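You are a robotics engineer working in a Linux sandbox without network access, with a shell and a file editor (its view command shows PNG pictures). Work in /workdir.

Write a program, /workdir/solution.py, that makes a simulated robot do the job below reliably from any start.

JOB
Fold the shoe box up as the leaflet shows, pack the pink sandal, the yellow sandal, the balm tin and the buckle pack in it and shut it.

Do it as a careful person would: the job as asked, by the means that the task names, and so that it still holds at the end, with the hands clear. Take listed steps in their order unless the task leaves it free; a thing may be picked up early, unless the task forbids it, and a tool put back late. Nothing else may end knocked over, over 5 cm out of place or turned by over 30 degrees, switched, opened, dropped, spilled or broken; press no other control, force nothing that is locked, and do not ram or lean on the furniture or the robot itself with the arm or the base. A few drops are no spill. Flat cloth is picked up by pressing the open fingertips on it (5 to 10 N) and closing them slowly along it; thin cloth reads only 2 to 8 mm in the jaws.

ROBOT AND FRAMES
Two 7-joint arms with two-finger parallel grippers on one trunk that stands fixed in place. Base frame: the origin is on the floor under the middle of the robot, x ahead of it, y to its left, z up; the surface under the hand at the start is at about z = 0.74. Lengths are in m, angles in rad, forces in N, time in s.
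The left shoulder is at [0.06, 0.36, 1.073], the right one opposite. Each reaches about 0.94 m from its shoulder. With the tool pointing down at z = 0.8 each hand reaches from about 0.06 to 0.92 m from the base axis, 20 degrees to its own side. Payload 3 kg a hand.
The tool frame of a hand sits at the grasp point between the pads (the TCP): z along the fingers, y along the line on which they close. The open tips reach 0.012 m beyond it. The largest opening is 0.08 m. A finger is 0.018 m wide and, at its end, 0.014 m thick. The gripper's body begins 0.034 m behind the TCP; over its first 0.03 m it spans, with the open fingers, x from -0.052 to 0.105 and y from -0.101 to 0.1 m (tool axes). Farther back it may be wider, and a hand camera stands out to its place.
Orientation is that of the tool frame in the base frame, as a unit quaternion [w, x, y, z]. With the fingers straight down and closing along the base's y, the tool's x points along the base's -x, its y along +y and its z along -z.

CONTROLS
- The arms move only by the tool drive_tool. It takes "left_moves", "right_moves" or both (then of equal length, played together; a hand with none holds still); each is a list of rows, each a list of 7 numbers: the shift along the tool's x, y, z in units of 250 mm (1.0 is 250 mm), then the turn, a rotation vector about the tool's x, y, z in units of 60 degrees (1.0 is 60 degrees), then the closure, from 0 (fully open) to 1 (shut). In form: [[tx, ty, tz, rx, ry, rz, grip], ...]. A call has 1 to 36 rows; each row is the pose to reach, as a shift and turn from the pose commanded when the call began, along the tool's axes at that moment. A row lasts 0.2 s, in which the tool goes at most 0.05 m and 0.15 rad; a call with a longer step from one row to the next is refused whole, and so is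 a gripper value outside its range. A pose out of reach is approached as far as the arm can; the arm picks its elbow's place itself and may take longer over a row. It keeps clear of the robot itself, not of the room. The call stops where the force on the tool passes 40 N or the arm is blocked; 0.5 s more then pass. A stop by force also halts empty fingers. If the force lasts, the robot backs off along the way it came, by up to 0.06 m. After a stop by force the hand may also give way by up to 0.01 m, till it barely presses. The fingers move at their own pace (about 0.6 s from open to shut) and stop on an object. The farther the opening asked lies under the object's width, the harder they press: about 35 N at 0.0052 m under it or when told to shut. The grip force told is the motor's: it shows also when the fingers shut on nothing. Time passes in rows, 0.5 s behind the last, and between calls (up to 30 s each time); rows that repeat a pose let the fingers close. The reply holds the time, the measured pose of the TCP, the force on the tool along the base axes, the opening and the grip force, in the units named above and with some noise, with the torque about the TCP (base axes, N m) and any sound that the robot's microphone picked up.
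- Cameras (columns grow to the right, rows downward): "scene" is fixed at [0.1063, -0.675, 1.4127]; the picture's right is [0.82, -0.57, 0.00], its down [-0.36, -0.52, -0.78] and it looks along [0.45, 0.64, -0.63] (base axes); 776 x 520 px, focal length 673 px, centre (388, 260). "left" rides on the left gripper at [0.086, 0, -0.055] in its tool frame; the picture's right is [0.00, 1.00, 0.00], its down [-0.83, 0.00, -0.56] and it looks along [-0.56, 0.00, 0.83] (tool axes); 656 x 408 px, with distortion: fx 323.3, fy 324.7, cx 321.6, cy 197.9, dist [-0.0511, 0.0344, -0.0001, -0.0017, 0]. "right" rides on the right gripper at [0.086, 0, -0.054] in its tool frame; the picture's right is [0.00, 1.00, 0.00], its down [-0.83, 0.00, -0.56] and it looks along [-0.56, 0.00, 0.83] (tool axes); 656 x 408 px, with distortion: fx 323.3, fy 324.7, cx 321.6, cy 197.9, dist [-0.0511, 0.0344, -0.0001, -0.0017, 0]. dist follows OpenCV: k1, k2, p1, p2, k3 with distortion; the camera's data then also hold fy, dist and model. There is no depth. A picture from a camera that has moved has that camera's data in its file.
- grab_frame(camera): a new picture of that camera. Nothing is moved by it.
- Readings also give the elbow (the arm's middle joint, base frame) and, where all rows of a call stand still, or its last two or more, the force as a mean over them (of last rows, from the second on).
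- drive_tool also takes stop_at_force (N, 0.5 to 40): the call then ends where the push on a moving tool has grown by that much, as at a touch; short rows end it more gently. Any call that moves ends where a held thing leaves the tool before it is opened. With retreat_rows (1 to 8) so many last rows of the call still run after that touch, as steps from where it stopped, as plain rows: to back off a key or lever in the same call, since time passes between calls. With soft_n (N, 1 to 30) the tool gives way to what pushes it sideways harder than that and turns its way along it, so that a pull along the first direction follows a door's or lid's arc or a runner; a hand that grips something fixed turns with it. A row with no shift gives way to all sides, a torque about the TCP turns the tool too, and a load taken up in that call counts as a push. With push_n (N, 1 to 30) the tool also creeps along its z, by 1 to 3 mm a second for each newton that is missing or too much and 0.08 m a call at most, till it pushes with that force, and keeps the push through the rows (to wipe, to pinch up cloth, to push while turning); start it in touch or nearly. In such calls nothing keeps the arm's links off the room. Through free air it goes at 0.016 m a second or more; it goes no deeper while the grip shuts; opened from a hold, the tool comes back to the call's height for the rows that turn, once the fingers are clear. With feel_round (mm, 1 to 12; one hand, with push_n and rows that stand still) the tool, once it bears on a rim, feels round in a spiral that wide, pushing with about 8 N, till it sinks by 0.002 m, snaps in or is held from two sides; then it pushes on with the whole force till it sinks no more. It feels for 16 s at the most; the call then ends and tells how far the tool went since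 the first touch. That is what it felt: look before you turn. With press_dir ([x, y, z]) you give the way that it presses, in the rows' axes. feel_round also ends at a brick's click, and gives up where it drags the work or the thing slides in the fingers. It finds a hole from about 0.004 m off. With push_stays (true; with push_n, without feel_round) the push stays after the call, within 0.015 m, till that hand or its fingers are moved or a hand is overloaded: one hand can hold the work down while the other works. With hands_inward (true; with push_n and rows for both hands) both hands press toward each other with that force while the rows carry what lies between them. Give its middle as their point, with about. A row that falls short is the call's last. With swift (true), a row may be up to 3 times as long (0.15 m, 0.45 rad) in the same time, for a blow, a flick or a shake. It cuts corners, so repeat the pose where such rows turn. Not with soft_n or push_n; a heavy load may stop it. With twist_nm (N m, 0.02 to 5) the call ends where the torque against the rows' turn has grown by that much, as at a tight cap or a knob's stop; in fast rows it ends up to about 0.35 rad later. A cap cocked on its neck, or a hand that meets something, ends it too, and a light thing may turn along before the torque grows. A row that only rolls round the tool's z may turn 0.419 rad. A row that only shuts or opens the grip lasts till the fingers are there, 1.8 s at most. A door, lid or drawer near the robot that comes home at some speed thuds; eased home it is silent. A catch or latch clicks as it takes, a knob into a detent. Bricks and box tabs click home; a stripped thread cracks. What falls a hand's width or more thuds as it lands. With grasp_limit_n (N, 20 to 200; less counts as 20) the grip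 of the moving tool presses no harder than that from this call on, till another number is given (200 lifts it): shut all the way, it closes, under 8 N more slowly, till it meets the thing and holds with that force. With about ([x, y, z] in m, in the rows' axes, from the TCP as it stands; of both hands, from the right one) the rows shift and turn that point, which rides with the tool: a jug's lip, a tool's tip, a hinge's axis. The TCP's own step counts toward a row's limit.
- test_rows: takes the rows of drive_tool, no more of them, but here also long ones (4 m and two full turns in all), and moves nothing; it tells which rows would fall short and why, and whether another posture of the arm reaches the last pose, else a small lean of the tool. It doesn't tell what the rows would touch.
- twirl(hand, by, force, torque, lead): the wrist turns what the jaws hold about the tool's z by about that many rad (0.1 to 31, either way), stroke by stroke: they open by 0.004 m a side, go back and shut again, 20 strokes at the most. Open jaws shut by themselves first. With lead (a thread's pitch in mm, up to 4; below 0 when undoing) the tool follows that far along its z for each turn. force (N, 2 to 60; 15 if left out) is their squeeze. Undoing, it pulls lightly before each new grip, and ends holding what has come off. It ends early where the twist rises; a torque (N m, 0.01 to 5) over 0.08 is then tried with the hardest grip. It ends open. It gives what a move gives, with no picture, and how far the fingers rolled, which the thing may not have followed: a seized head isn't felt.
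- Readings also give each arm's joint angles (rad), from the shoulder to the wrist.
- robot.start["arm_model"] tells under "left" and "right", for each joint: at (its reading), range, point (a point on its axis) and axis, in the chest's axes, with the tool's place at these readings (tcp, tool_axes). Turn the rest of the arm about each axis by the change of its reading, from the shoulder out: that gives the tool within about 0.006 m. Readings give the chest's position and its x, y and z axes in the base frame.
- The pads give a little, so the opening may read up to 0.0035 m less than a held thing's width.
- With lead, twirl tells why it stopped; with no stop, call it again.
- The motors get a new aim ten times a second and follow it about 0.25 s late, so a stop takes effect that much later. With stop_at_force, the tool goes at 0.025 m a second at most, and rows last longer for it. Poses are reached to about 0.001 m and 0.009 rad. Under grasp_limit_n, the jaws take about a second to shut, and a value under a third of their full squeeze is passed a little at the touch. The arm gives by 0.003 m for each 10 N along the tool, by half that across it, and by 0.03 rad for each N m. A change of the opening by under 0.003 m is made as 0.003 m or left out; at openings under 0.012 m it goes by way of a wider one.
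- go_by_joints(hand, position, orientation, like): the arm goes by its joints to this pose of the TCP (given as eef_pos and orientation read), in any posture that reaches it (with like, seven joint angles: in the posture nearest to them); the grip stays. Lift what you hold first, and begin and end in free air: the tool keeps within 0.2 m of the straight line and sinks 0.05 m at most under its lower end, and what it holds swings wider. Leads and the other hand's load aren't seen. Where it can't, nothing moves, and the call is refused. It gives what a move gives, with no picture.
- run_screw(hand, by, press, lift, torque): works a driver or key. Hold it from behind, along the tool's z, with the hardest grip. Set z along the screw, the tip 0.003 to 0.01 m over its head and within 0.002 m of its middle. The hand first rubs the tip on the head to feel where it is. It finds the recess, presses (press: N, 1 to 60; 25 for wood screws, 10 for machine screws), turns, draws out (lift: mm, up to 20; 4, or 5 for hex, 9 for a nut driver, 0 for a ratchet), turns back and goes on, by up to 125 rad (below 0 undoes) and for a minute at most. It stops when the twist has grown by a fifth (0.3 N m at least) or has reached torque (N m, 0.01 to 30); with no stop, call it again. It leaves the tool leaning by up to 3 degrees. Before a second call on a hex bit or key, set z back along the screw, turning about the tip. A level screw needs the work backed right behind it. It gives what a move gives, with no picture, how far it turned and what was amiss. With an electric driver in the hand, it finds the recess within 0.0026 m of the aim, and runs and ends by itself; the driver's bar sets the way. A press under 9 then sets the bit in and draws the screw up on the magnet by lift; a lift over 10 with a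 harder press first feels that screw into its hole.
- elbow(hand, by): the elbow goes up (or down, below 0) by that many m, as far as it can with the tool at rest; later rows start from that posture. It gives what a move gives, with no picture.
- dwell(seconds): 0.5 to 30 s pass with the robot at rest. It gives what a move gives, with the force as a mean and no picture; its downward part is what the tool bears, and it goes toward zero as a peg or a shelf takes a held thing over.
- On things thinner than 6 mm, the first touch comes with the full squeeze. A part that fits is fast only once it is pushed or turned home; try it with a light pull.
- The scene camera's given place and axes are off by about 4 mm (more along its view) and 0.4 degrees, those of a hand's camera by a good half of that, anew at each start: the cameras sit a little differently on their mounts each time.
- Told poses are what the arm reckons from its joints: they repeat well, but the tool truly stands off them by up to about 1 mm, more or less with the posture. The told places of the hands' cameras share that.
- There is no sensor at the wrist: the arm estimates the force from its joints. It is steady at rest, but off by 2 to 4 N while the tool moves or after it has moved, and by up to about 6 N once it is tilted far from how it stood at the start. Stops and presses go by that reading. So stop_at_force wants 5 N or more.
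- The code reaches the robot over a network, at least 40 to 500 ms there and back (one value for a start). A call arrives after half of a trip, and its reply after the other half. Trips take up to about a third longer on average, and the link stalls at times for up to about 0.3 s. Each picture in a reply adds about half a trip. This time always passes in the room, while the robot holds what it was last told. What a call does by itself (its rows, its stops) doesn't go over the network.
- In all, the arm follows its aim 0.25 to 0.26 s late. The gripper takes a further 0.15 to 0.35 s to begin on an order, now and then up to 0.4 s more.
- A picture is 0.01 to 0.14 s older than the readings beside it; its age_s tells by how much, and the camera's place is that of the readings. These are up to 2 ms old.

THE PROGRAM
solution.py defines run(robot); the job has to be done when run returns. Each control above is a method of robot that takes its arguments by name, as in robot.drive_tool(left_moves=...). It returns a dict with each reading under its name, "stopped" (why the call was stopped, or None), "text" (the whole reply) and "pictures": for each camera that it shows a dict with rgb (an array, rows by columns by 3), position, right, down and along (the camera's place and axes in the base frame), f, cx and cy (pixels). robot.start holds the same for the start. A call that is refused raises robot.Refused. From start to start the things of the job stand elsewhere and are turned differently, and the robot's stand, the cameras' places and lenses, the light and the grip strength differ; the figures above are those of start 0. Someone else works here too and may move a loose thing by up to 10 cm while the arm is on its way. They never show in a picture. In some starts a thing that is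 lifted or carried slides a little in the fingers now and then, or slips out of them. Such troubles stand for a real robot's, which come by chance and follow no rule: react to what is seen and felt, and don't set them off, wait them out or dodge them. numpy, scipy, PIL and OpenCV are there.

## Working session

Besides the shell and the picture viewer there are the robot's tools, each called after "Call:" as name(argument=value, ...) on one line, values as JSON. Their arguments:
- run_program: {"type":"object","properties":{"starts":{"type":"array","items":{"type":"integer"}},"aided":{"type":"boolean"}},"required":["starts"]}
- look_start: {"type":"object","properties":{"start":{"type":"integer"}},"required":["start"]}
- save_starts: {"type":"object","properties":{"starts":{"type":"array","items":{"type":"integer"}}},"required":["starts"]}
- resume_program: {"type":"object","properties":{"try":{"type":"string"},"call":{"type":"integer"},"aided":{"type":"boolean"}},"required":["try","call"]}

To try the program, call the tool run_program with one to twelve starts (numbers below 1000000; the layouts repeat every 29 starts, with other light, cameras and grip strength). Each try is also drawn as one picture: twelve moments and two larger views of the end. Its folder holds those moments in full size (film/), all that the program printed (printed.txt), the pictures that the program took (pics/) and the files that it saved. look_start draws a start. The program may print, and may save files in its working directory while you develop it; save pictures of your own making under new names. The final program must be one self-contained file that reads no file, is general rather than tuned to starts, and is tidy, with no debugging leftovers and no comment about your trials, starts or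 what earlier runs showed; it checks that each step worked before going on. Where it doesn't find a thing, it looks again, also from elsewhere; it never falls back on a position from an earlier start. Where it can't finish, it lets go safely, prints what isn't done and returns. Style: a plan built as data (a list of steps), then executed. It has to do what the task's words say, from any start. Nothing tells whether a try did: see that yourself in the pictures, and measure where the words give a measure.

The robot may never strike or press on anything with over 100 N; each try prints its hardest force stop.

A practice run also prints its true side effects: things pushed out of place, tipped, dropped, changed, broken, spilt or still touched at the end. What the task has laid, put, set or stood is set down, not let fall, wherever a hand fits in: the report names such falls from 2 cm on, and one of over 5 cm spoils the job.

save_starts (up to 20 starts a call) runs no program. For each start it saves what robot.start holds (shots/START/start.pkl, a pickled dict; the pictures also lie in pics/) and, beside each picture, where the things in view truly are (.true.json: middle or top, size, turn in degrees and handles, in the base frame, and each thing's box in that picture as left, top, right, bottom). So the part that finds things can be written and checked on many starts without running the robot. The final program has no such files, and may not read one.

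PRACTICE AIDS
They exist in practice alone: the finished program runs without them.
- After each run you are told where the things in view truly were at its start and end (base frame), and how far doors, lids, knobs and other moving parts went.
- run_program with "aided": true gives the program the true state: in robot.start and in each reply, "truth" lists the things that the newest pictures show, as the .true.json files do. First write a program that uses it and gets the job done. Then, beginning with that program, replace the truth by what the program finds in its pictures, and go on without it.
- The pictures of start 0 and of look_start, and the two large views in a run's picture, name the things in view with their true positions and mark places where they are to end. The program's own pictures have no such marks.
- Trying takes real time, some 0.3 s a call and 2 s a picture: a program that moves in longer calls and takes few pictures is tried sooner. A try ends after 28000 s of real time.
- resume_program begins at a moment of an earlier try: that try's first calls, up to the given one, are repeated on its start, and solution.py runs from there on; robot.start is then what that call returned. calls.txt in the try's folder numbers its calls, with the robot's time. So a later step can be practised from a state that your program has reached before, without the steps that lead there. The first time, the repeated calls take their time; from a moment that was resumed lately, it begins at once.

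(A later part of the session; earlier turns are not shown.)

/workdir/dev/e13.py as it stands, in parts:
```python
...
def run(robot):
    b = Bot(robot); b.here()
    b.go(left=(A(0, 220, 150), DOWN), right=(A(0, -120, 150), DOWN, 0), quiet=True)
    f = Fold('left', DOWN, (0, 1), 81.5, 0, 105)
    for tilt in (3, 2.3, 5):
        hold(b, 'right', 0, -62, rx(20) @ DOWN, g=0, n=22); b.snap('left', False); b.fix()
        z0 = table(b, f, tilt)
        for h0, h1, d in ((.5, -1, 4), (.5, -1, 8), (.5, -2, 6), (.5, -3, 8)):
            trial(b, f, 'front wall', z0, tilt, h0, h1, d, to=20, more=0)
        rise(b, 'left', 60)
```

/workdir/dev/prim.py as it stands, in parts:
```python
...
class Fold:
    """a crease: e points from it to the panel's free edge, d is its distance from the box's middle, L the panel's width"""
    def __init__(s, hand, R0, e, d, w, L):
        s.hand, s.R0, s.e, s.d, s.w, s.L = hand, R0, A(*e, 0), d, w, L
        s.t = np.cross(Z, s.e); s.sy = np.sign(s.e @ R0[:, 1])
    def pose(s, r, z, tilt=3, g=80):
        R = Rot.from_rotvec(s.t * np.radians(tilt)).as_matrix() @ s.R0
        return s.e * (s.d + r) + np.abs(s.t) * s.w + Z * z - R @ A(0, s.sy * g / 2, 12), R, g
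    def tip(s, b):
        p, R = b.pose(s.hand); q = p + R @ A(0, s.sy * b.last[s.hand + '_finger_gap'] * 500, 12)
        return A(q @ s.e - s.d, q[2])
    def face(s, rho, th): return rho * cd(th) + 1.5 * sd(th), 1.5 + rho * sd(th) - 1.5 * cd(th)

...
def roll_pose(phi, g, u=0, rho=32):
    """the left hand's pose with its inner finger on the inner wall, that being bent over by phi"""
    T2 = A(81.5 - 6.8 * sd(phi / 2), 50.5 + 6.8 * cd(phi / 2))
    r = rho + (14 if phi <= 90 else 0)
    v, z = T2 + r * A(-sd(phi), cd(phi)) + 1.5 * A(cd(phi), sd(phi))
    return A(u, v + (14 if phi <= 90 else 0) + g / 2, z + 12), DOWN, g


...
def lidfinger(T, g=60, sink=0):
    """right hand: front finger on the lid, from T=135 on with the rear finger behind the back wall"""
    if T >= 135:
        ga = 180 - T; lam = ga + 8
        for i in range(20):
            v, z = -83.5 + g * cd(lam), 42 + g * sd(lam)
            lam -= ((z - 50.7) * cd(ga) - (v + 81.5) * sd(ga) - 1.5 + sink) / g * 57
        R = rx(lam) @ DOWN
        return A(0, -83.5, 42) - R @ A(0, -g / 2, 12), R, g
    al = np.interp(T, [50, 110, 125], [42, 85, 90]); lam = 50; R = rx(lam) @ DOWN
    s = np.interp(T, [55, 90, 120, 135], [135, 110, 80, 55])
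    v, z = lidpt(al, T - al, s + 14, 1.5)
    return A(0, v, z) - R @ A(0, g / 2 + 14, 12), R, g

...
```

View /workdir/tmp/a.png

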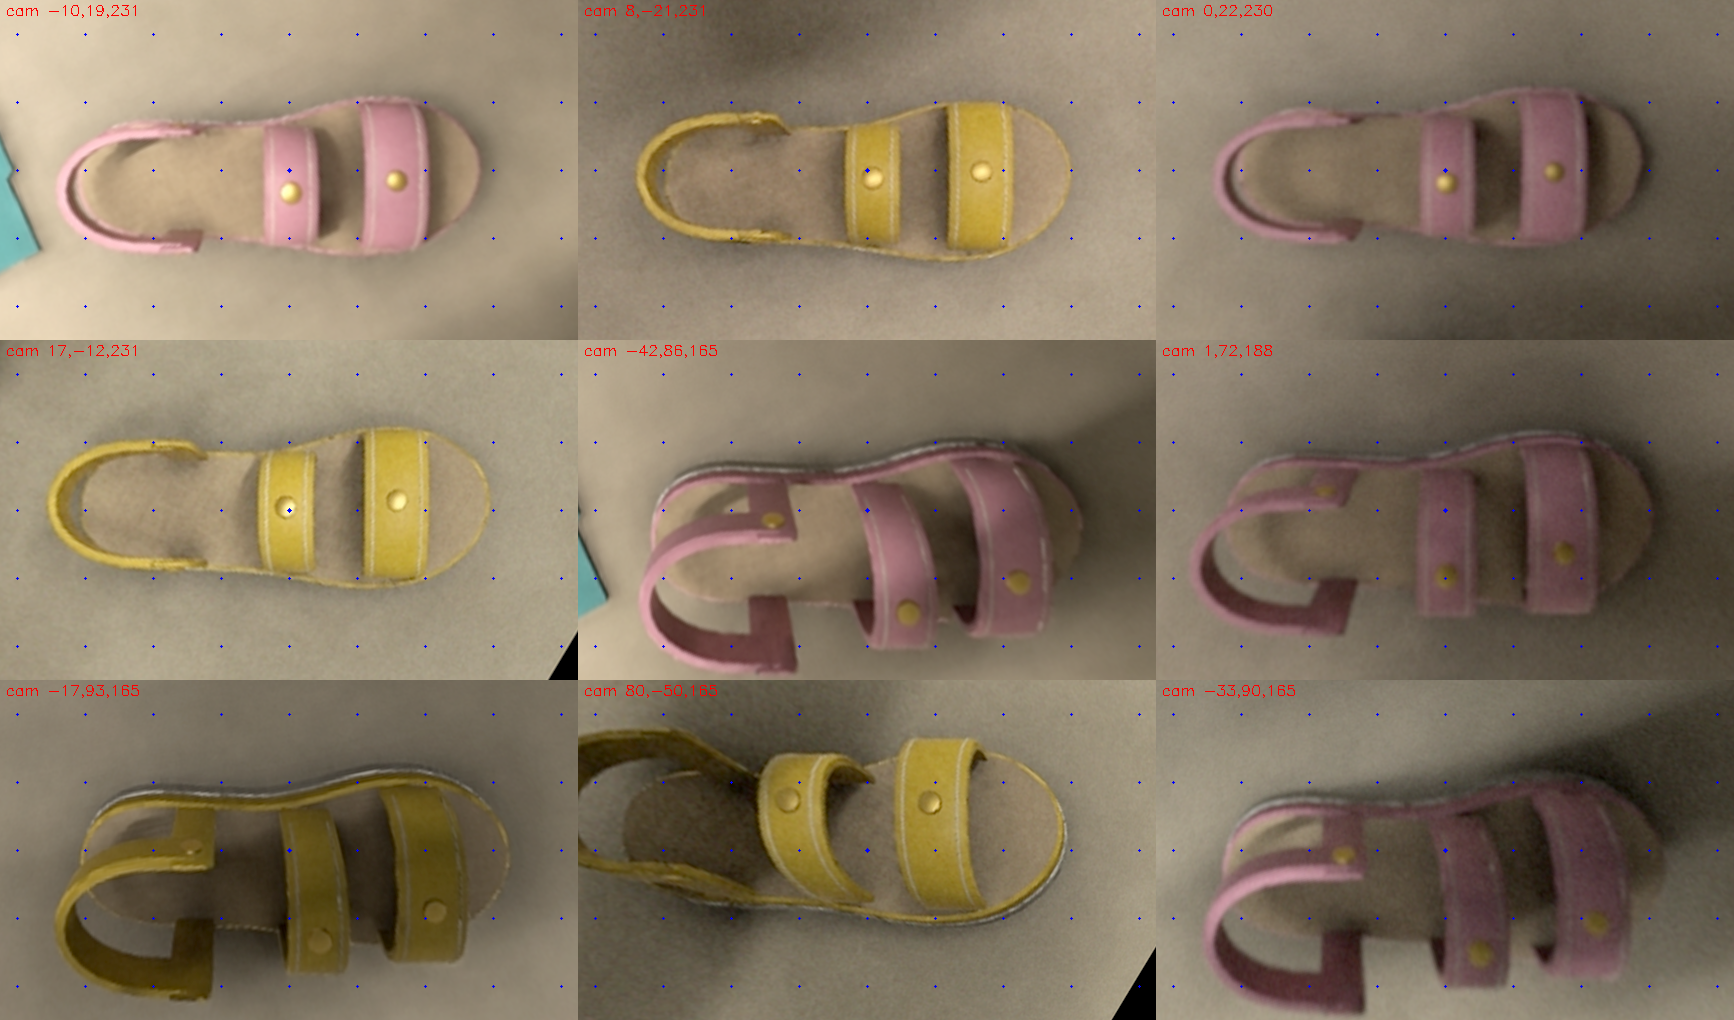

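```bash
mkdir -p /workdir/src; cd /workdir; cat > src/a_head.py <<'E'
"""Folds the shoe box from its flat blank, packs four things in it and shuts it.

Lengths are in mm and angles in degrees.  The room frame is the robot's base frame with its origin raised to the
table top.  The box frame has its origin under the middle of the box's floor, u pointing away from the robot and
v toward the front wall, which lies to the robot's left.
"""
from dataclasses import dataclass

import cv2
import numpy as np
from scipy.optimize import least_squares
from scipy.spatial.transform import Rotation

TABLE_HEIGHT = 740.0
HANDS = ('left', 'right')


class Trouble(Exception):
    """A step did not work."""


def vec(*values):
    return np.array(values, float)


def sin(degrees):
    return np.sin(np.radians(degrees))


def cos(degrees):
    return np.cos(np.radians(degrees))


def wrap(degrees, period=360):
    return (degrees + period / 2) % period - period / 2


def turn_about(axis, degrees):
    return cv2.Rodrigues(np.asarray(axis, float) * np.radians(degrees))[0]


X, Y, Z = np.eye(3)


def rx(degrees):
    return turn_about(X, degrees)


def ry(degrees):
    return turn_about(Y, degrees)


def rz(degrees):
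    return turn_about(Z, degrees)


def placed(pose, points):
    """Takes points (2D or 3D) from the frame that stands at pose = (x, y, yaw) into the room."""
    points = np.asarray(points, float)
    size = points.shape[-1]
    return points @ rz(pose[2])[:size, :size].T + vec(pose[0], pose[1], 0)[:size]


def seen_from(pose, points):
    """The inverse of placed."""
    points = np.asarray(points, float)
    size = points.shape[-1]
    return (points - vec(pose[0], pose[1], 0)[:size]) @ rz(pose[2])[:size, :size]


def rectangle(x0, x1, y0, y1):
    return vec((x0, y0), (x1, y0), (x1, y1), (x0, y1))


def descend(cost, start, steps, halvings):
    """Pattern search; returns the best values and their cost."""
    best, steps = np.array(start, float), np.array(steps, float)
    lowest = cost(best)
    for _ in range(halvings):
        improved = True
        while improved:
            improved = False
            for step in np.vstack([np.diag(steps), -np.diag(steps)]):
                value = cost(best + step)
                if value < lowest:
                    best, lowest, improved = best + step, value, True
        steps /= 2
    return best, lowest
E
cat > src/b_view.py <<'E'


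# ---------------------------------------------------------------------------------------------------- pictures

class Chart:
    """A square grid laid over a part of the room's ground plan."""

    def __init__(self, x0, x1, y0, y1, cell):
        self.corner, self.cell = vec(x0, y0), cell
        self.points = np.dstack(np.meshgrid(np.arange(x0, x1, cell), np.arange(y0, y1, cell)))
        self.shape = self.points.shape[:2]

    @classmethod
    def around(cls, centre, radius, cell):
        return cls(centre[0] - radius, centre[0] + radius, centre[1] - radius, centre[1] + radius, cell)

    def cells(self, points):
        return ((np.asarray(points)[..., :2] - self.corner) / self.cell).astype(np.float32)

    def paint(self, polygons, margin=0):
        mask = np.zeros(self.shape, np.uint8)
        for polygon in polygons:
            cv2.fillPoly(mask, [np.round(self.cells(polygon) * 16).astype(np.int32)], 1, shift=4)
        return self.distance(mask) <= margin if margin else mask > 0

    def distance(self, mask):
        """How far each cell lies from the mask."""
        return cv2.distanceTransform((mask == 0).astype(np.uint8), cv2.DIST_L2, 5) * self.cell

    def read(self, layer, points):
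        return sample(layer, self.cells(points))


def sample(image, pixels):
    """The image's values at an array of (column, row); zero outside it."""
    flat = pixels.reshape(-1, pixels.shape[-2], 2).astype(np.float32)
    values = cv2.remap(np.asarray(image, np.float32), flat, None, cv2.INTER_LINEAR)
    return values.reshape(pixels.shape[:-1] + image.shape[2:])


@dataclass
class Camera:
    """What has been learnt of a camera: its error on the mount (shift, turn) and the table's tint in it."""
    mount: np.ndarray
    tint: np.ndarray = None


class View:
    """One picture of a hand camera, with its colours told relative to the table's."""

    def __init__(self, camera, picture):
        self.camera = camera
        self.told_place = np.array(picture['position']) * 1000 - TABLE_HEIGHT * Z
        self.told_axes = np.array([picture['right'], picture['down'], picture['along']])
        self.focus = vec(picture['f'], picture['fy'])
        self.centre = vec(picture['cx'], picture['cy'])
        self.distortion = picture['dist']
        rgb = cv2.GaussianBlur(picture['rgb'].astype(np.float32), (0, 0), 0.8)
        self.light = np.log(rgb.mean(2) + 4)
        self.green_over_red = rgb[..., 1] - rgb[..., 0]
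        tint = np.log((rgb[..., [0, 2]] + 4) / (rgb[..., [1]] + 4))
        if camera.tint is None:
            warm = (tint[..., 0] > -0.1) & (tint[..., 0] - tint[..., 1] > 0.15) & (rgb[..., 1] > 60)
            camera.tint = np.median(tint[warm], axis=0)
        self.red, self.blue = np.moveaxis(tint - camera.tint, 2, 0)
        self.teal = self.red < -0.35
        self.table = (np.hypot(self.red, self.blue) < 0.09) & (rgb[..., 1] > 25)

    def frame(self):
        shift, turn = np.split(self.camera.mount, 2)
        return self.told_place + shift @ self.told_axes, turn_about(turn, 1) @ self.told_axes

    def project(self, points):
        """Pixels of points in the room; points that are out of sight go far off the picture."""
        place, axes = self.frame()
        local = (points - place) @ axes.T
        x, y = np.moveaxis(local[..., :2] / np.maximum(local[..., 2:], 1), -1, 0)
        k1, k2, p1, p2, k3 = self.distortion
        r2 = np.minimum(x * x + y * y, 2.5)
        radial = 1 + r2 * (k1 + r2 * (k2 + r2 * k3))
        bent = np.stack([x * radial + 2 * p1 * x * y + p2 * (r2 + 2 * x * x),
                         y * radial + 2 * p2 * x * y + p1 * (r2 + 2 * y * y)], -1)
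        return np.where((r2 < 2.5)[..., None], bent * self.focus + self.centre, -1000)

    def charted(self, layer, chart, height=0):
        """A layer of the picture, laid out on the chart as if all it shows lay at this height."""
        return sample(layer, self.project(np.dstack([chart.points, np.full(chart.shape, height)])))

    def shadow(self, points):
        """The places on the table that the points hide from the camera."""
        place = self.frame()[0]
        return place[:2] + (points[..., :2] - place[:2]) * place[2] / np.maximum(place[2] - points[..., 2:], 15)
E
cat > src/c_box.py <<'E'


# ---------------------------------------------------------------------------------------------------- the box

HALF_CARD = 1.5
FAR, NEAR = 1, -1


@dataclass
class Panel:
    """A piece of the blank, in the flat blank's (u, v)."""
    parent: str
    outward: np.ndarray     # from its crease toward its free edge
    crease: float           # the crease's distance from the box's middle
    outline: np.ndarray
    cuts: list              # the outline's sides that are cut edges


def blank_panels():
    def mirrored(half):
        return half + [(-u, v) for u, v in reversed(half)]

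    panels = {
        'floor': Panel(None, Z, 0, rectangle(-106.5, 106.5, -81.5, 81.5), []),
        'front wall': Panel('floor', Y, 81.5, rectangle(-108, 108, 81.5, 130.5), [1, 3]),
        'wall top': Panel('front wall', Y, 130.5, rectangle(-105, 105, 130.5, 137.3), []),
        'inner wall': Panel('wall top', Y, 137.3, vec(*mirrored(
            [(105, 137.3), (102, 185.5), (77, 185.5), (75, 188.5), (43, 188.5), (41, 185.5)])), [0, 1, 3, 5, 7, 9, 10]),
        'back wall': Panel('floor', -Y, 81.5, rectangle(-106.5, 106.5, -130.7, -81.5), [1, 3]),
        'lid': Panel('back wall', -Y, 130.7, rectangle(-102, 102, -283.7, -130.7), []),
        'flap': Panel('lid', -Y, 283.7, vec(*mirrored([(96.5, -283.7), (85, -324)])), [0, 1, 2]),
    }
    for end, name in ((FAR, 'far'), (NEAR, 'near')):
        flip = vec(end, 1)
        panels[f'{name} side'] = Panel('floor', end * X, 106.5, flip * rectangle(106.5, 156.5, -78.5, 78.5), [1])
        panels[f'{name} front ear'] = Panel(f'{name} side', Y, 78.5, flip * vec(
            (110.5, 78.5), (155, 78.5), (155, 120), (145, 139), (110.5, 139)), [1, 2, 3, 4])
        panels[f'{name} back ear'] = Panel(f'{name} side', -Y, 78.5, flip * vec(
            (109.5, -78.5), (154, -78.5), (154, -113), (143, -132), (109.5, -132)), [1, 2, 3, 4])
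        panels[f'{name} wing'] = Panel('lid', end * X, 102, flip * vec(
            (102, -134), (110, -136.5), (120, -143.5), (131, -157), (142.5, -180), (142.5, -259), (102, -275)),
            [1, 2, 3, 4, 5])
    return panels


PANELS = blank_panels()


def cut_marks():
    """Points along all cut edges of the flat blank: each one's panel, place, direction and outward normal."""
    marks = []
    for name, panel in PANELS.items():
        sense = np.sign(cv2.contourArea(panel.outline.astype(np.float32), oriented=True))
        for side in panel.cuts:
            a, b = np.roll(panel.outline, -side, axis=0)[:2]
            length = np.linalg.norm(b - a)
            along = (b - a) / length
            for s in np.linspace(3, length - 3, max(2, int(length / 4))):
                marks.append((name, (*(a + s * along), HALF_CARD), (*along, 0), sense * vec(along[1], -along[0], 0)))
    return [np.array(column) for column in zip(*marks)]


MARK_PANEL, MARK_PLACE, MARK_ALONG, MARK_OUT = cut_marks()
MARKS_OF = {name: np.flatnonzero(MARK_PANEL == name) for name in PANELS}


class Box:
    """Where the box stands and how far each of its creases is folded."""

    def __init__(self, pose, angles=None):
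        self.pose = np.array(pose, float)
        self.angles = dict(angles or dict.fromkeys(PANELS, 0.0))

    def varied(self, names, values):
        """A copy with the pose and the named creases' angles taken from values."""
        return Box(values[:3], self.angles | dict(zip(names, values[3:])))

    def values(self, names):
        return np.r_[self.pose, [self.angles[name] for name in names]]

    def frames(self):
        """For each panel the turn and shift that take its flat coordinates into the room."""
        frames = {None: (rz(self.pose[2]), vec(*self.pose[:2], 0))}
        for name, panel in PANELS.items():
            turn, shift = frames[panel.parent]
            if self.angles[name]:
                fold = turn_about((panel.outward[1], -panel.outward[0], 0), self.angles[name])
                pivot = panel.outward * panel.crease + HALF_CARD * Z
                turn, shift = turn @ fold, shift + turn @ (pivot - fold @ pivot)
            frames[name] = turn, shift
        del frames[None]
        return frames

    def polygons(self):
        return [PANELS[name].outline @ turn[:, :2].T + HALF_CARD * turn[:, 2] + shift
                for name, (turn, shift) in self.frames().items()]

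    def marks(self, eye, offsets=0):
        """The edge marks in the room, each on that face of the card which looks toward the eye."""
        flat = MARK_PLACE + offsets
        points = np.empty_like(flat)
        for name, (turn, shift) in self.frames().items():
            facing = np.sign((eye - shift) @ turn[:, 2] - HALF_CARD)
            points[MARKS_OF[name]] = (flat[MARKS_OF[name]] + facing * HALF_CARD * Z) @ turn.T + shift
        return points

    def hides(self, eye, points):
        """Which of the points some panel hides from the eye."""
        hidden = np.zeros(len(points), bool)
        for name, (turn, shift) in self.frames().items():
            start, ends = (eye - shift) @ turn - HALF_CARD * Z, (points - shift) @ turn - HALF_CARD * Z
            behind = np.flatnonzero(ends[:, 2] * np.sign(start[2]) < -0.5)
            crossings = ends[behind] + (start - ends[behind]) * (ends[behind, 2:] / (ends[behind, 2:] - start[2]))
            outline = PANELS[name].outline.astype(np.float32)
            hidden[behind] |= np.array([cv2.pointPolygonTest(outline, (u, v), True) > -2 for u, v, _ in crossings], bool)
        return hidden


class Silhouette:
    """Compares the card seen in some views with the outline that a guess of the box would have in them."""

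    def __init__(self, views, chart, ignored=()):
        self.chart, self.layers = chart, []
        for view in views:
            valid = ~chart.paint([view.shadow(polygon) for polygon in ignored])
            teal, table = view.charted(view.teal, chart) * valid, view.charted(view.table, chart)
            self.layers.append((view, teal.sum(), table - teal))

    def mismatch(self, box):
        """The area in which guess and pictures disagree, as a share of the card that is seen."""
        polygons = box.polygons()
        wrong = sum(seen + layer[self.chart.paint([view.shadow(polygon) for polygon in polygons])].sum()
                    for view, seen, layer in self.layers)
        return wrong / (1 + sum(seen for _, seen, _ in self.layers))

    def fit(self, box, names, step):
        values, _ = descend(lambda values: self.mismatch(box.varied(names, values)), box.values(names),
                            [step, step, step / 4] + [8] * len(names), int(np.log2(step)) + 1)
        return box.varied(names, values)

    def scan(self, box, name):
        """The best angle of one crease over its whole range; a tie goes to the angle expected."""
        guesses = [box.varied([name], [*box.pose, angle]) for angle in range(0, 140, 5)]
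        return min(guesses, key=lambda guess: self.mismatch(guess) + 2e-5 * abs(guess.angles[name] - box.angles[name]))


def find_edges(view, box, reach):
    """Where the card's colour ends, within reach (pixels) of each visible mark: marks, pixels and normals."""
    eye = view.frame()[0]
    points = box.marks(eye)
    pixels = view.project(points)
    along = view.project(box.marks(eye, MARK_ALONG)) - pixels
    normals = along[:, ::-1] * (1, -1) / (np.linalg.norm(along, axis=1, keepdims=True) + 1e-9)
    spread = ((view.project(box.marks(eye, MARK_OUT)) - pixels) * normals).sum(1)
    normals *= np.sign(spread)[:, None]
    steps = np.arange(-reach - 2, reach + 2.1, 0.5)
    lines = pixels[:, None] + steps[:, None] * normals[:, None]
    colour, teal = sample(view.green_over_red, lines), sample(view.teal, lines)
    inside = sample(np.ones_like(view.light), lines).min(1) > 0.99
    drop = (colour[:, :-4] - colour[:, 4:]) / (np.abs(colour[:, :-4]) + 25)
    slope = (colour[:, :-4] - colour[:, 4:]) * (teal[:, :-4] > 0.5) * (drop > 0.2)
    best = (slope * np.exp(-0.5 * (steps[2:-2] / reach) ** 2))[:, 1:-1].argmax(1) + 1
    before, peak, after = (np.take_along_axis(colour[:, :-4] - colour[:, 4:], best[:, None] + k, 1)[:, 0] for k in (-1, 0, 1))
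    offset = steps[2:-2][best] + 0.25 * np.clip((after - before) / np.maximum(2 * peak - before - after, 1e-3), -2, 2)
    found = inside & (slope[np.arange(len(best)), best] > 0) & (np.abs(spread) > 0.2)
    found &= ~box.hides(eye, points) & ~box.hides(eye, box.marks(eye, -3 * MARK_OUT))
    return np.flatnonzero(found), (pixels + offset[:, None] * normals)[found], normals[found]


def fit_edges(views, box, names=(), cameras=()):
    """Fits the pose, the named creases and the cameras' mounts to the card's cut edges; counts the marks met."""
    start = np.r_[box.values(names), *(camera.mount for camera in cameras)]
    prior = np.r_[box.values(names), np.zeros(6 * len(cameras))]
    doubt = np.r_[5, 5, 2, [4] * len(names), [0.7, 0.7, 0.7, 0.08, 0.08, 0.08] * len(cameras)]

    def adopt(values):
        for k, camera in enumerate(cameras):
            camera.mount = values[3 + len(names) + 6 * k:][:6].copy()
        return box.varied(names, values)

    def misses(values):
        guess = adopt(values)
        return [((view.project(guess.marks(view.frame()[0])[marks]) - pixels) * normals).sum(1)
                for view, (marks, pixels, normals) in zip(views, edges)]

    def residuals(values):
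        miss = np.concatenate(misses(values))
        return np.r_[np.sign(miss) * softness * np.sqrt(np.log1p((miss / softness) ** 2)), (values - prior) / doubt]

    for reach, softness in ((10, 3.0), (5, 1.2), (3, 0.6)):
        edges = [find_edges(view, adopt(start), reach) for view in views]
        start = least_squares(residuals, start, x_scale=doubt, max_nfev=8).x
    met = np.concatenate([marks[np.abs(miss) < 1.5] for (marks, _, _), miss in zip(edges, misses(start))])
    return adopt(start), met
E
cat > tmp/t1.py <<'E'
import sys,pickle,time
exec(''.join(open(f'/workdir/src/{n}.py').read() for n in ('a_head','b_view','c_box')))
np.set_printoptions(suppress=True,precision=2,linewidth=200)
def true_pose(truths):
    # least squares over all rounded points
    off={'shoe box':(0,0)}
    piv={'left side':(106.5,0),'right side':(-106.5,0),'front wall':(0,81.5),'back wall':(0,-81.5),'lid':(0,-130.7),'lid flap':(0,-283.7),'wall top':(0,130.5),'inner wall':(0,137.3)}
    P={}
    for T in truths:
        for t in T:
            if t['name']=='shoe box': P[(0,0)]=t['centre'][:2]; yaw=t['yaw']-180
            elif t['name'][9:] in piv and 'pivot' in t: P[piv[t['name'][9:]]]=t['pivot'][:2]
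    a=np.array(list(P)); b=np.array(list(P.values()))*1000
    r=least_squares(lambda p:(placed(p,a)-b).ravel(),[*b[0],wrap(yaw)])
    return r.x
def load(s):
    D=pickle.load(open(f'/workdir/data/s{s}.pkl','rb'))['data']
    cams={h:Camera(np.zeros(6)) for h in HANDS}
    return D,cams,[View(cams[d['cam']],d['pic']) if d['cam']!='scene' else None for d in D]
if __name__=='__main__':
  res={}
  for s in (0,5,8,21):
    D,cams,V=load(s); tp=true_pose([d['truth'] for d in D])
    t=time.time(); views=[V[i] for i in (0,1,3,4,5,6)]
    b0,_=fit_edges(views,Box(tp+[2,2,.5]))
    b,met=fit_edges(views,b0,cameras=list(cams.values()))
    print(s,tp,'raw',b0.pose-tp,'cal',b.pose-tp,len(met),[c.mount for c in cams.values()],[c.tint for c in cams.values()],round(time.time()-t,1))
    print('    single',[fit_edges([v],b)[0].pose-b.pose for v in views])
    for v in views:
        m,px,n=find_edges(v,b,3); eye=v.frame()[0]; p=v.project(b.marks(eye))[m]; sc=((v.project(b.marks(eye,MARK_OUT))[m]-p)*n).sum(1)
        for k,r,c in zip(m,((px-p)*n).sum(1)/sc,sc):
            if c>.6: res.setdefault((MARK_PANEL[k],tuple(np.round(MARK_OUT[k][:2],2)),round(float(MARK_PLACE[k]@MARK_OUT[k]),1)),[]).append(r)
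  for k,v in res.items(): print(k[0],[float(x) for x in k[1]],k[2],len(v),round(np.median(v),2),round(np.std(v),2))
E
python3 tmp/t1.py
```

```text
0 [446.7   64.05 -11.5 ] raw [ 1.74 -0.08 -0.02] cal [-0.46 -0.78  0.13] 1823 [array([-1.56,  0.69,  2.02, -0.06,  0.02,  0.24]), array([ 1.02, -0.77, -0.7 , -0.09, -0.04,  0.14])] [array([ 0.08, -0.22], dtype=float32), array([ 0.09, -0.23], dtype=float32)] 0.9
    single [array([ 0.04, -0.08, -0.1 ]), array([ 0.32,  1.39, -0.04]), array([-0.74, -0.12,  0.15]), array([-0.38, -0.15,  0.1 ]), array([ 0.05, -0.11,  0.04]), array([ 0.77,  0.75, -0.14])]
5 [436.85  91.7  -28.66] raw [-3.84 -0.82  0.22] cal [-1.62 -0.7   0.1 ] 1541 [array([ 0.79,  2.47, -4.25, -0.03, -0.1 ,  0.15]), array([ 1.12,  0.58,  2.73, -0.07,  0.05, -0.24])] [array([ 0.11, -0.2 ], dtype=float32), array([ 0.11, -0.18], dtype=float32)] 0.8
    single [array([ 1.46, -0.97, -0.33]), array([ 0.15, -0.22,  0.09]), array([0.21, 0.15, 0.01]), array([-1.28, -1.12,  0.21]), array([ 0.08,  0.06, -0.1 ]), array([-0.1 ,  0.04, -0.14])]
8 [530.2   38.65  -1.32] raw [-1.45 -2.22 -0.27] cal [-0.23 -1.47 -0.1 ] 1925 [array([ 1.53,  1.73, -4.7 , -0.1 , -0.04, -0.3 ]), array([-1.34,  0.92, -2.45,  0.26, -0.11,  0.04])] [array([ 0.12, -0.23], dtype=float32), array([ 0.13, -0.21], dtype=float32)] 0.9
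    single [array([ 1.32,  0.03, -0.21]), array([ 0.51, -0.17, -0.17]), array([-0.41, -0.24,  0.07]), array([-0.76,  0.5 ,  0.17]), array([ 0.01, -0.  ,  0.05]), array([ 0.27,  0.09, -0.1 ])]
21 [343.27  26.04   3.96] raw [-3.9  -1.98 -0.12] cal [-0.69 -1.65  0.11] 1393 [array([ 1.36,  1.99,  0.72, -0.14, -0.28,  0.33]), array([ 0.69,  1.61, -3.85,  0.32, -0.01, -0.01])] [array([ 0.08, -0.2 ], dtype=float32), array([ 0.1 , -0.21], dtype=float32)] 0.8
    single [array([-0.45, -0.14,  0.02]), array([-0.34,  0.7 ,  0.06]), array([-0.04, -0.21, -0.11]), array([-0.13, -0.22,  0.13]), array([ 0.08, -0.07, -0.04]), array([ 0.66,  1.2 , -0.17])]
front wall [-1.0, -0.0] 108.0 57 -1.66 1.01
inner wall [0.0, 1.0] 185.5 378 0.06 0.36
inner wall [0.0, 1.0] 188.5 186 -0.0 0.4
inner wall [-1.0, 0.06] 113.3 115 -1.73 0.84
back wall [-1.0, -0.0] 106.5 192 -0.98 0.68
far front ear [0.0, 1.0] 139.0 104 0.13 0.34
far back ear [-0.0, -1.0] 132.0 128 1.41 0.66
far wing [0.57, 0.82] -48.7 42 -0.54 0.49
far wing [0.78, 0.63] 2.4 72 -0.45 0.39
far wing [0.89, 0.45] 47.0 102 -0.09 0.42
far wing [0.37, -0.93] 293.2 113 1.07 0.66
near side [-1.0, 0.0] 156.5 465 -1.34 1.13
near front ear [-1.0, 0.0] 155.0 126 -1.52 0.8
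near front ear [-0.88, 0.47] 193.1 40 -1.32 0.7
near front ear [-0.0, 1.0] 139.0 64 0.36 0.36
near front ear [1.0, 0.0] -110.5 86 -0.18 0.81
near back ear [-1.0, -0.0] 154.0 105 -0.73 1.44
near back ear [-0.87, -0.5] 189.9 50 0.08 0.86
near back ear [0.0, -1.0] 132.0 89 0.69 0.74
near back ear [1.0, -0.0] -109.5 208 -0.76 0.57
near wing [-0.57, 0.82] -48.7 36 -0.47 0.61
near wing [-0.78, 0.63] 2.4 59 -0.52 0.52
near wing [-0.89, 0.45] 47.0 84 -0.08 0.64
near wing [-1.0, -0.0] 142.5 221 0.59 0.62
front wall [1.0, -0.0] 108.0 89 -0.61 0.83
back wall [1.0, -0.0] 106.5 236 -0.48 0.51
flap [0.96, -0.27] 170.6 100 0.05 0.37
flap [-0.0, -1.0] 324.0 386 -0.66 0.79
flap [-0.96, -0.27] 170.6 70 0.33 0.65
far front ear [-1.0, -0.0] -110.5 132 -1.05 0.76
far back ear [1.0, 0.0] 154.0 118 -0.14 1.17
far back ear [0.87, -0.5] 189.9 55 0.59 0.53
far back ear [-1.0, 0.0] -109.5 255 -1.38 0.55
far wing [1.0, 0.0] 142.5 299 0.41 0.32
near wing [-0.37, -0.93] 293.2 69 0.46 0.94
inner wall [1.0, 0.06] 113.3 138 -0.3 0.47
far side [1.0, -0.0] 156.5 594 -0.46 0.98
far front ear [1.0, -0.0] 155.0 154 -0.57 0.39
far front ear [0.88, 0.47] 193.1 50 -0.62 0.42
```

```bash
cd /workdir; cat > tmp/t2.py <<'E'
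exec(open('/workdir/tmp/t1.py').read().split("if __name__")[0])
keys={}; KI=[]
for k in range(len(MARK_PANEL)):
    n=MARK_PANEL[k].replace('far ','').replace('near ',''); o=MARK_OUT[k].copy(); p=MARK_PLACE[k].copy()
    if p[0]<0: o[0]*=-1; p[0]*=-1
    KI.append(keys.setdefault((n,round(o[0],2)+0,round(o[1],2)+0,round(float(p@o),1)),len(keys)))
KI=np.array(KI); S=[]
starts=[int(a) for a in sys.argv[1:]]
for s in starts:
    D,cams,V=load(s); tp=true_pose([d['truth'] for d in D]); views=[V[i] for i in (0,1,3,4,5,6,7,8,11,12)]
    b,met=fit_edges(views,fit_edges(views,Box(tp))[0],cameras=list(cams.values()))
    S.append((tp,b,cams,views,[find_edges(v,b,4) for v in views]))
nk=len(keys)
def res(x,detail=False):
    out=[x[:nk]/3]; off=MARK_OUT*x[:nk][KI][:,None]; rr=[]
    for i,(tp,b,cams,views,E) in enumerate(S):
        y=x[nk+19*i:][:19]; cams['left'].mount=y[3:9]; cams['right'].mount=y[9:15]; bb=Box(tp+y[:3])
        out+= [y[:3]/[.1,.1,.03],y[3:15]/np.tile([.7,.7,.7,.08,.08,.08],2),y[15:17]/.2,y[17:]/1e-5]
        for v,(m,px,n) in zip(views,E):
            r=((v.project(bb.marks(v.frame()[0],off)[m])-px)*n).sum(1)+y[15+(v.camera is cams['right'])]
            rr.append(r); out.append(np.sign(r)*.6*np.sqrt(np.log1p((r/.6)**2)))
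    return rr if detail else np.concatenate(out)
x0=np.r_[np.zeros(nk),*[np.r_[0,0,0,c['left'].mount,c['right'].mount,0,0,0,0] for _,_,c,_,_ in S]]
x=least_squares(res,x0,max_nfev=15).x
for k,i in keys.items(): print(k[0],[float(a) for a in k[1:]],round(x[i],2))
print(x[nk:].reshape(-1,19)[:,:17]); rr=res(x,True); print(np.array([np.median(np.abs(r)) if len(r) else 0 for r in rr]).reshape(len(S),-1))
ims=[]
for si,vi in ((1,0),(1,4),(1,5),(2,0),(2,4),(2,5)):
    tp,b,cams,views,E=S[si]; im=cv2.cvtColor(np.clip(np.exp(views[vi].light)*1.2,0,255).astype('u1'),cv2.COLOR_GRAY2BGR); m,px,n=E[vi]
    for p,q,r in zip(px,n,rr[si*10+vi]): cv2.line(im,tuple(np.round(p).astype(int)),tuple(np.round(p-q*r*15).astype(int)),(0,0,255) if r>0 else (255,0,0))
    ims.append(im)
cv2.imwrite('tmp/a.png',np.vstack([np.hstack(ims[:3]),np.hstack(ims[3:])]))
E
time python3 tmp/t2.py 0 5 8 21
```

```text
front wall [1.0, 0.0, 108.0] -0.59
inner wall [1.0, 0.06, 113.3] -1.11
inner wall [0.0, 1.0, 185.5] -0.54
inner wall [0.0, 1.0, 188.5] -0.61
back wall [1.0, 0.0, 106.5] -0.55
flap [0.96, -0.27, 170.6] 0.83
flap [0.0, -1.0, 324.0] 0.36
side [1.0, 0.0, 156.5] -0.92
front ear [1.0, 0.0, 155.0] -1.28
front ear [0.88, 0.47, 193.1] -1.61
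front ear [0.0, 1.0, 139.0] -0.29
front ear [-1.0, 0.0, -110.5] 0.38
back ear [1.0, 0.0, 154.0] -0.38
back ear [0.87, -0.5, 189.9] 1.2
back ear [0.0, -1.0, 132.0] 2.62
back ear [-1.0, 0.0, -109.5] -0.65
wing [0.57, 0.82, -48.7] -1.35
wing [0.78, 0.63, 2.4] -1.0
wing [0.89, 0.45, 47.0] -0.44
wing [1.0, 0.0, 142.5] 0.66
wing [0.37, -0.93, 293.2] 2.22
[[-0.05  0.31  0.06 -0.96 -1.18  3.52  0.18  0.09  0.22  1.18 -0.94 -0.27 -0.08 -0.01  0.25 -0.15 -0.32]
 [-0.15 -0.13 -0.02  1.73  1.56 -4.2   0.07 -0.    0.17 -0.56  0.46  3.55 -0.02 -0.07 -0.25 -0.28  0.17]
 [-0.14 -0.24 -0.13  2.25  0.51 -4.28  0.    0.05 -0.32 -1.2   1.87 -2.24  0.17 -0.13  0.06 -0.3  -0.06]
 [-0.13  0.11  0.    1.95  0.98  1.18 -0.1  -0.22  0.37 -0.04  1.94 -3.48  0.29 -0.08  0.03 -0.41 -0.34]]
[[0.17 0.19 0.12 0.17 0.17 0.29 0.29 0.   0.25 0.27]
 [0.18 0.32 0.13 0.29 0.18 0.34 0.17 0.24 0.35 0.24]
 [0.15 0.2  0.17 0.13 0.16 0.21 0.14 0.37 0.21 0.17]
 [0.26 0.11 0.2  0.17 0.23 0.23 0.23 0.25 0.   0.22]]
real	0m22.955s
user	0m29.314s
sys	0m0.367s
```

View /workdir/tmp/a.png

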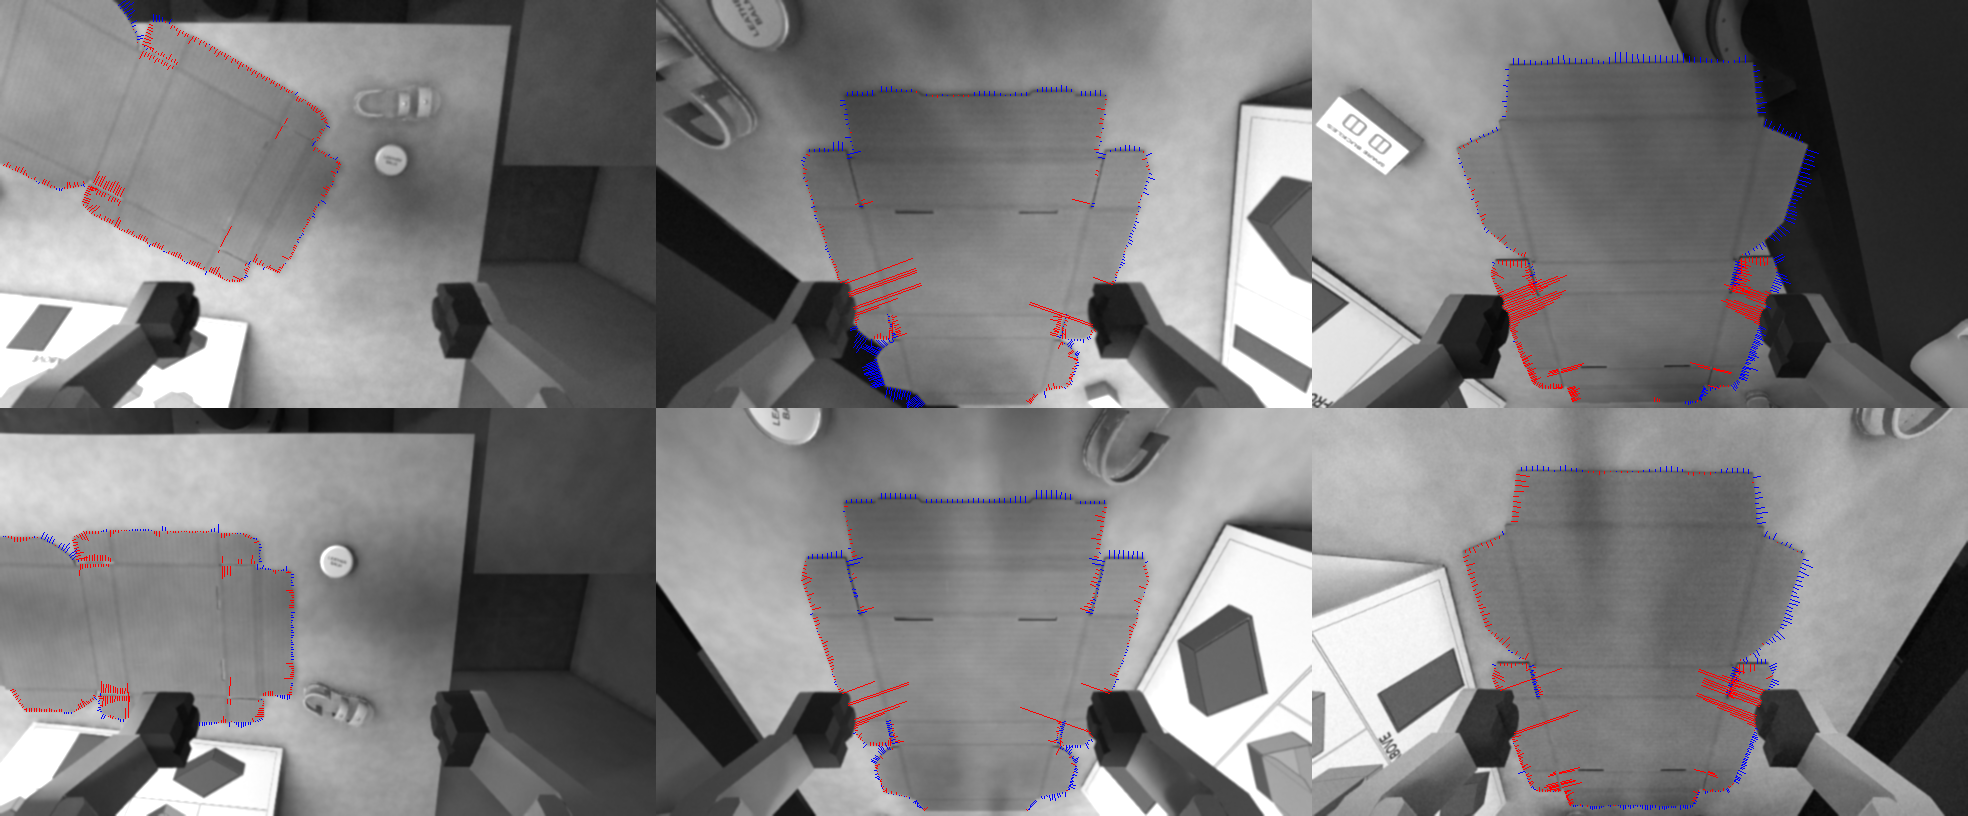

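```bash
cd /workdir; python3 - <<'E'
import re
s=open('src/c_box.py').read()
s=s.replace("rectangle(-108, 108, 81.5, 130.5)","rectangle(-107.4, 107.4, 81.5, 130.5)").replace("rectangle(-105, 105, 130.5, 137.3)","rectangle(-104, 104, 130.5, 137.3)")
s=s.replace("[(105, 137.3), (102, 185.5), (77, 185.5), (75, 188.5), (43, 188.5), (41, 185.5)]","[(104, 137.3), (101, 185), (77, 185), (75, 188), (43, 188), (41, 185)]")
s=s.replace("rectangle(-106.5, 106.5, -130.7, -81.5)","rectangle(-106, 106, -130.7, -81.5)").replace("[(96.5, -283.7), (85, -324)]","[(97.3, -283.7), (85.7, -324.4)]").replace("106.5, 156.5","106.5, 155.7")
s=s.replace("(110.5, 78.5), (155, 78.5), (155, 120), (145, 139), (110.5, 139)), [1, 2, 3, 4])","(110, 78.5), (153.7, 78.5), (153.7, 119), (143.3, 138.7), (110, 138.7)), [1, 2, 3])")
s=s.replace("(109.5, -78.5), (154, -78.5), (154, -113), (143, -132), (109.5, -132)), [1, 2, 3, 4])","(110, -78.5), (153.7, -78.5), (153.7, -116), (143, -134.6), (110, -134.6)), [1, 2, 3])")
s=s.replace("(102, -134), (110, -136.5), (120, -143.5), (131, -157), (142.5, -180), (142.5, -259), (102, -275)","(102, -135.5), (109.5, -138), (119, -144), (130.5, -157.5), (143.2, -181), (143.2, -261), (102, -277.4)")
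open('src/c_box.py','w').write(s)
E
python3 tmp/t1.py | grep -E '^[0-9 ]' | cut -c1-230
cat > tmp/t3.py <<'E'
exec(open('/workdir/tmp/t1.py').read().split("if __name__")[0])
rows=[]
for s in (0,5,8,21):
    D,cams,V=load(s); T={t['name']:t for d in D for t in d['truth']}; row=[];row2=[]
    for n,h,idx in (('balm tin',21,(0,3,11,13)),('buckle pack',22,(1,4,12,14))):
        for i in idx:
            ch=Chart.around(np.array(T[n]['centre'])*1000,50,.5); v=V[i]
            row.append(np.clip(v.charted(D[i]['pic']['rgb'],ch,h)[:,:,::-1]*1.2,0,255)); row2.append(np.dstack([np.clip(100+v.charted(v.blue,ch,h)*500,0,255)]*3))
    rows+=[np.hstack(row),np.hstack(row2)]
cv2.imwrite('tmp/a.png',np.vstack(rows).astype('u1'))
E
python3 tmp/t3.py
```

```text
0 [446.7   64.05 -11.5 ] raw [ 2.51  0.65 -0.14] cal [0.02 0.49 0.09] 1719 [array([-0.88, -1.42,  3.08,  0.2 ,  0.08,  0.26]), array([ 1.25, -0.58, -0.97, -0.1 ,  0.01,  0.23])] [array([ 0.08, -0.22], dtype=float32), array([ 0.09,
    single [array([-0.26, -0.26,  0.03]), array([ 0.09,  0.6 , -0.03]), array([-0.35, -0.32,  0.01]), array([-0.19,  0.5 , -0.04]), array([ 0.06, -0.38,  0.05]), array([ 0.52,  0.1 , -0.09])]
5 [436.85  91.7  -28.66] raw [-3.44 -0.28  0.17] cal [-0.67 -0.53 -0.07] 1573 [array([ 1.55,  2.3 , -4.64,  0.01, -0.  ,  0.13]), array([-0.1 ,  0.32,  3.48, -0.06, -0.03, -0.28])] [array([ 0.11, -0.2 ], dtype=float32), array([ 0.
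    single [array([ 0.4 , -0.2 , -0.07]), array([ 0.01, -0.54,  0.02]), array([0.19, 0.14, 0.04]), array([-0.26,  0.09,  0.08]), array([-0.  ,  0.19, -0.06]), array([-0.27,  0.04,  0.04])]
8 [530.2   38.65  -1.32] raw [-2.27 -1.66 -0.22] cal [-0.01 -0.66 -0.19] 1798 [array([ 2.68,  1.02, -4.82, -0.01,  0.09, -0.33]), array([-1.44,  1.42, -2.5 ,  0.2 , -0.12, -0.  ])] [array([ 0.12, -0.23], dtype=float32), array([ 0.
    single [array([ 0.4 , -0.05, -0.02]), array([-0.  , -0.2 , -0.01]), array([-0.2 , -0.17, -0.05]), array([-0.25,  0.32,  0.02]), array([0.04, 0.07, 0.05]), array([-0.  ,  0.04, -0.01])]
21 [343.27  26.04   3.96] raw [-3.44 -1.11 -0.37] cal [-0.56  0.22  0.03] 1369 [array([ 1.99, -0.33,  1.1 ,  0.07, -0.22,  0.34]), array([ 0.65,  1.84, -4.2 ,  0.32, -0.03,  0.06])] [array([ 0.08, -0.2 ], dtype=float32), array([ 0
    single [array([-0.58, -0.96, -0.1 ]), array([-0.09,  0.52, -0.  ]), array([-0.04, -0.69, -0.11]), array([-0.13,  0.3 ,  0.  ]), array([ 0.14, -0.15,  0.02]), array([ 0.18,  0.1 , -0.01])]
```

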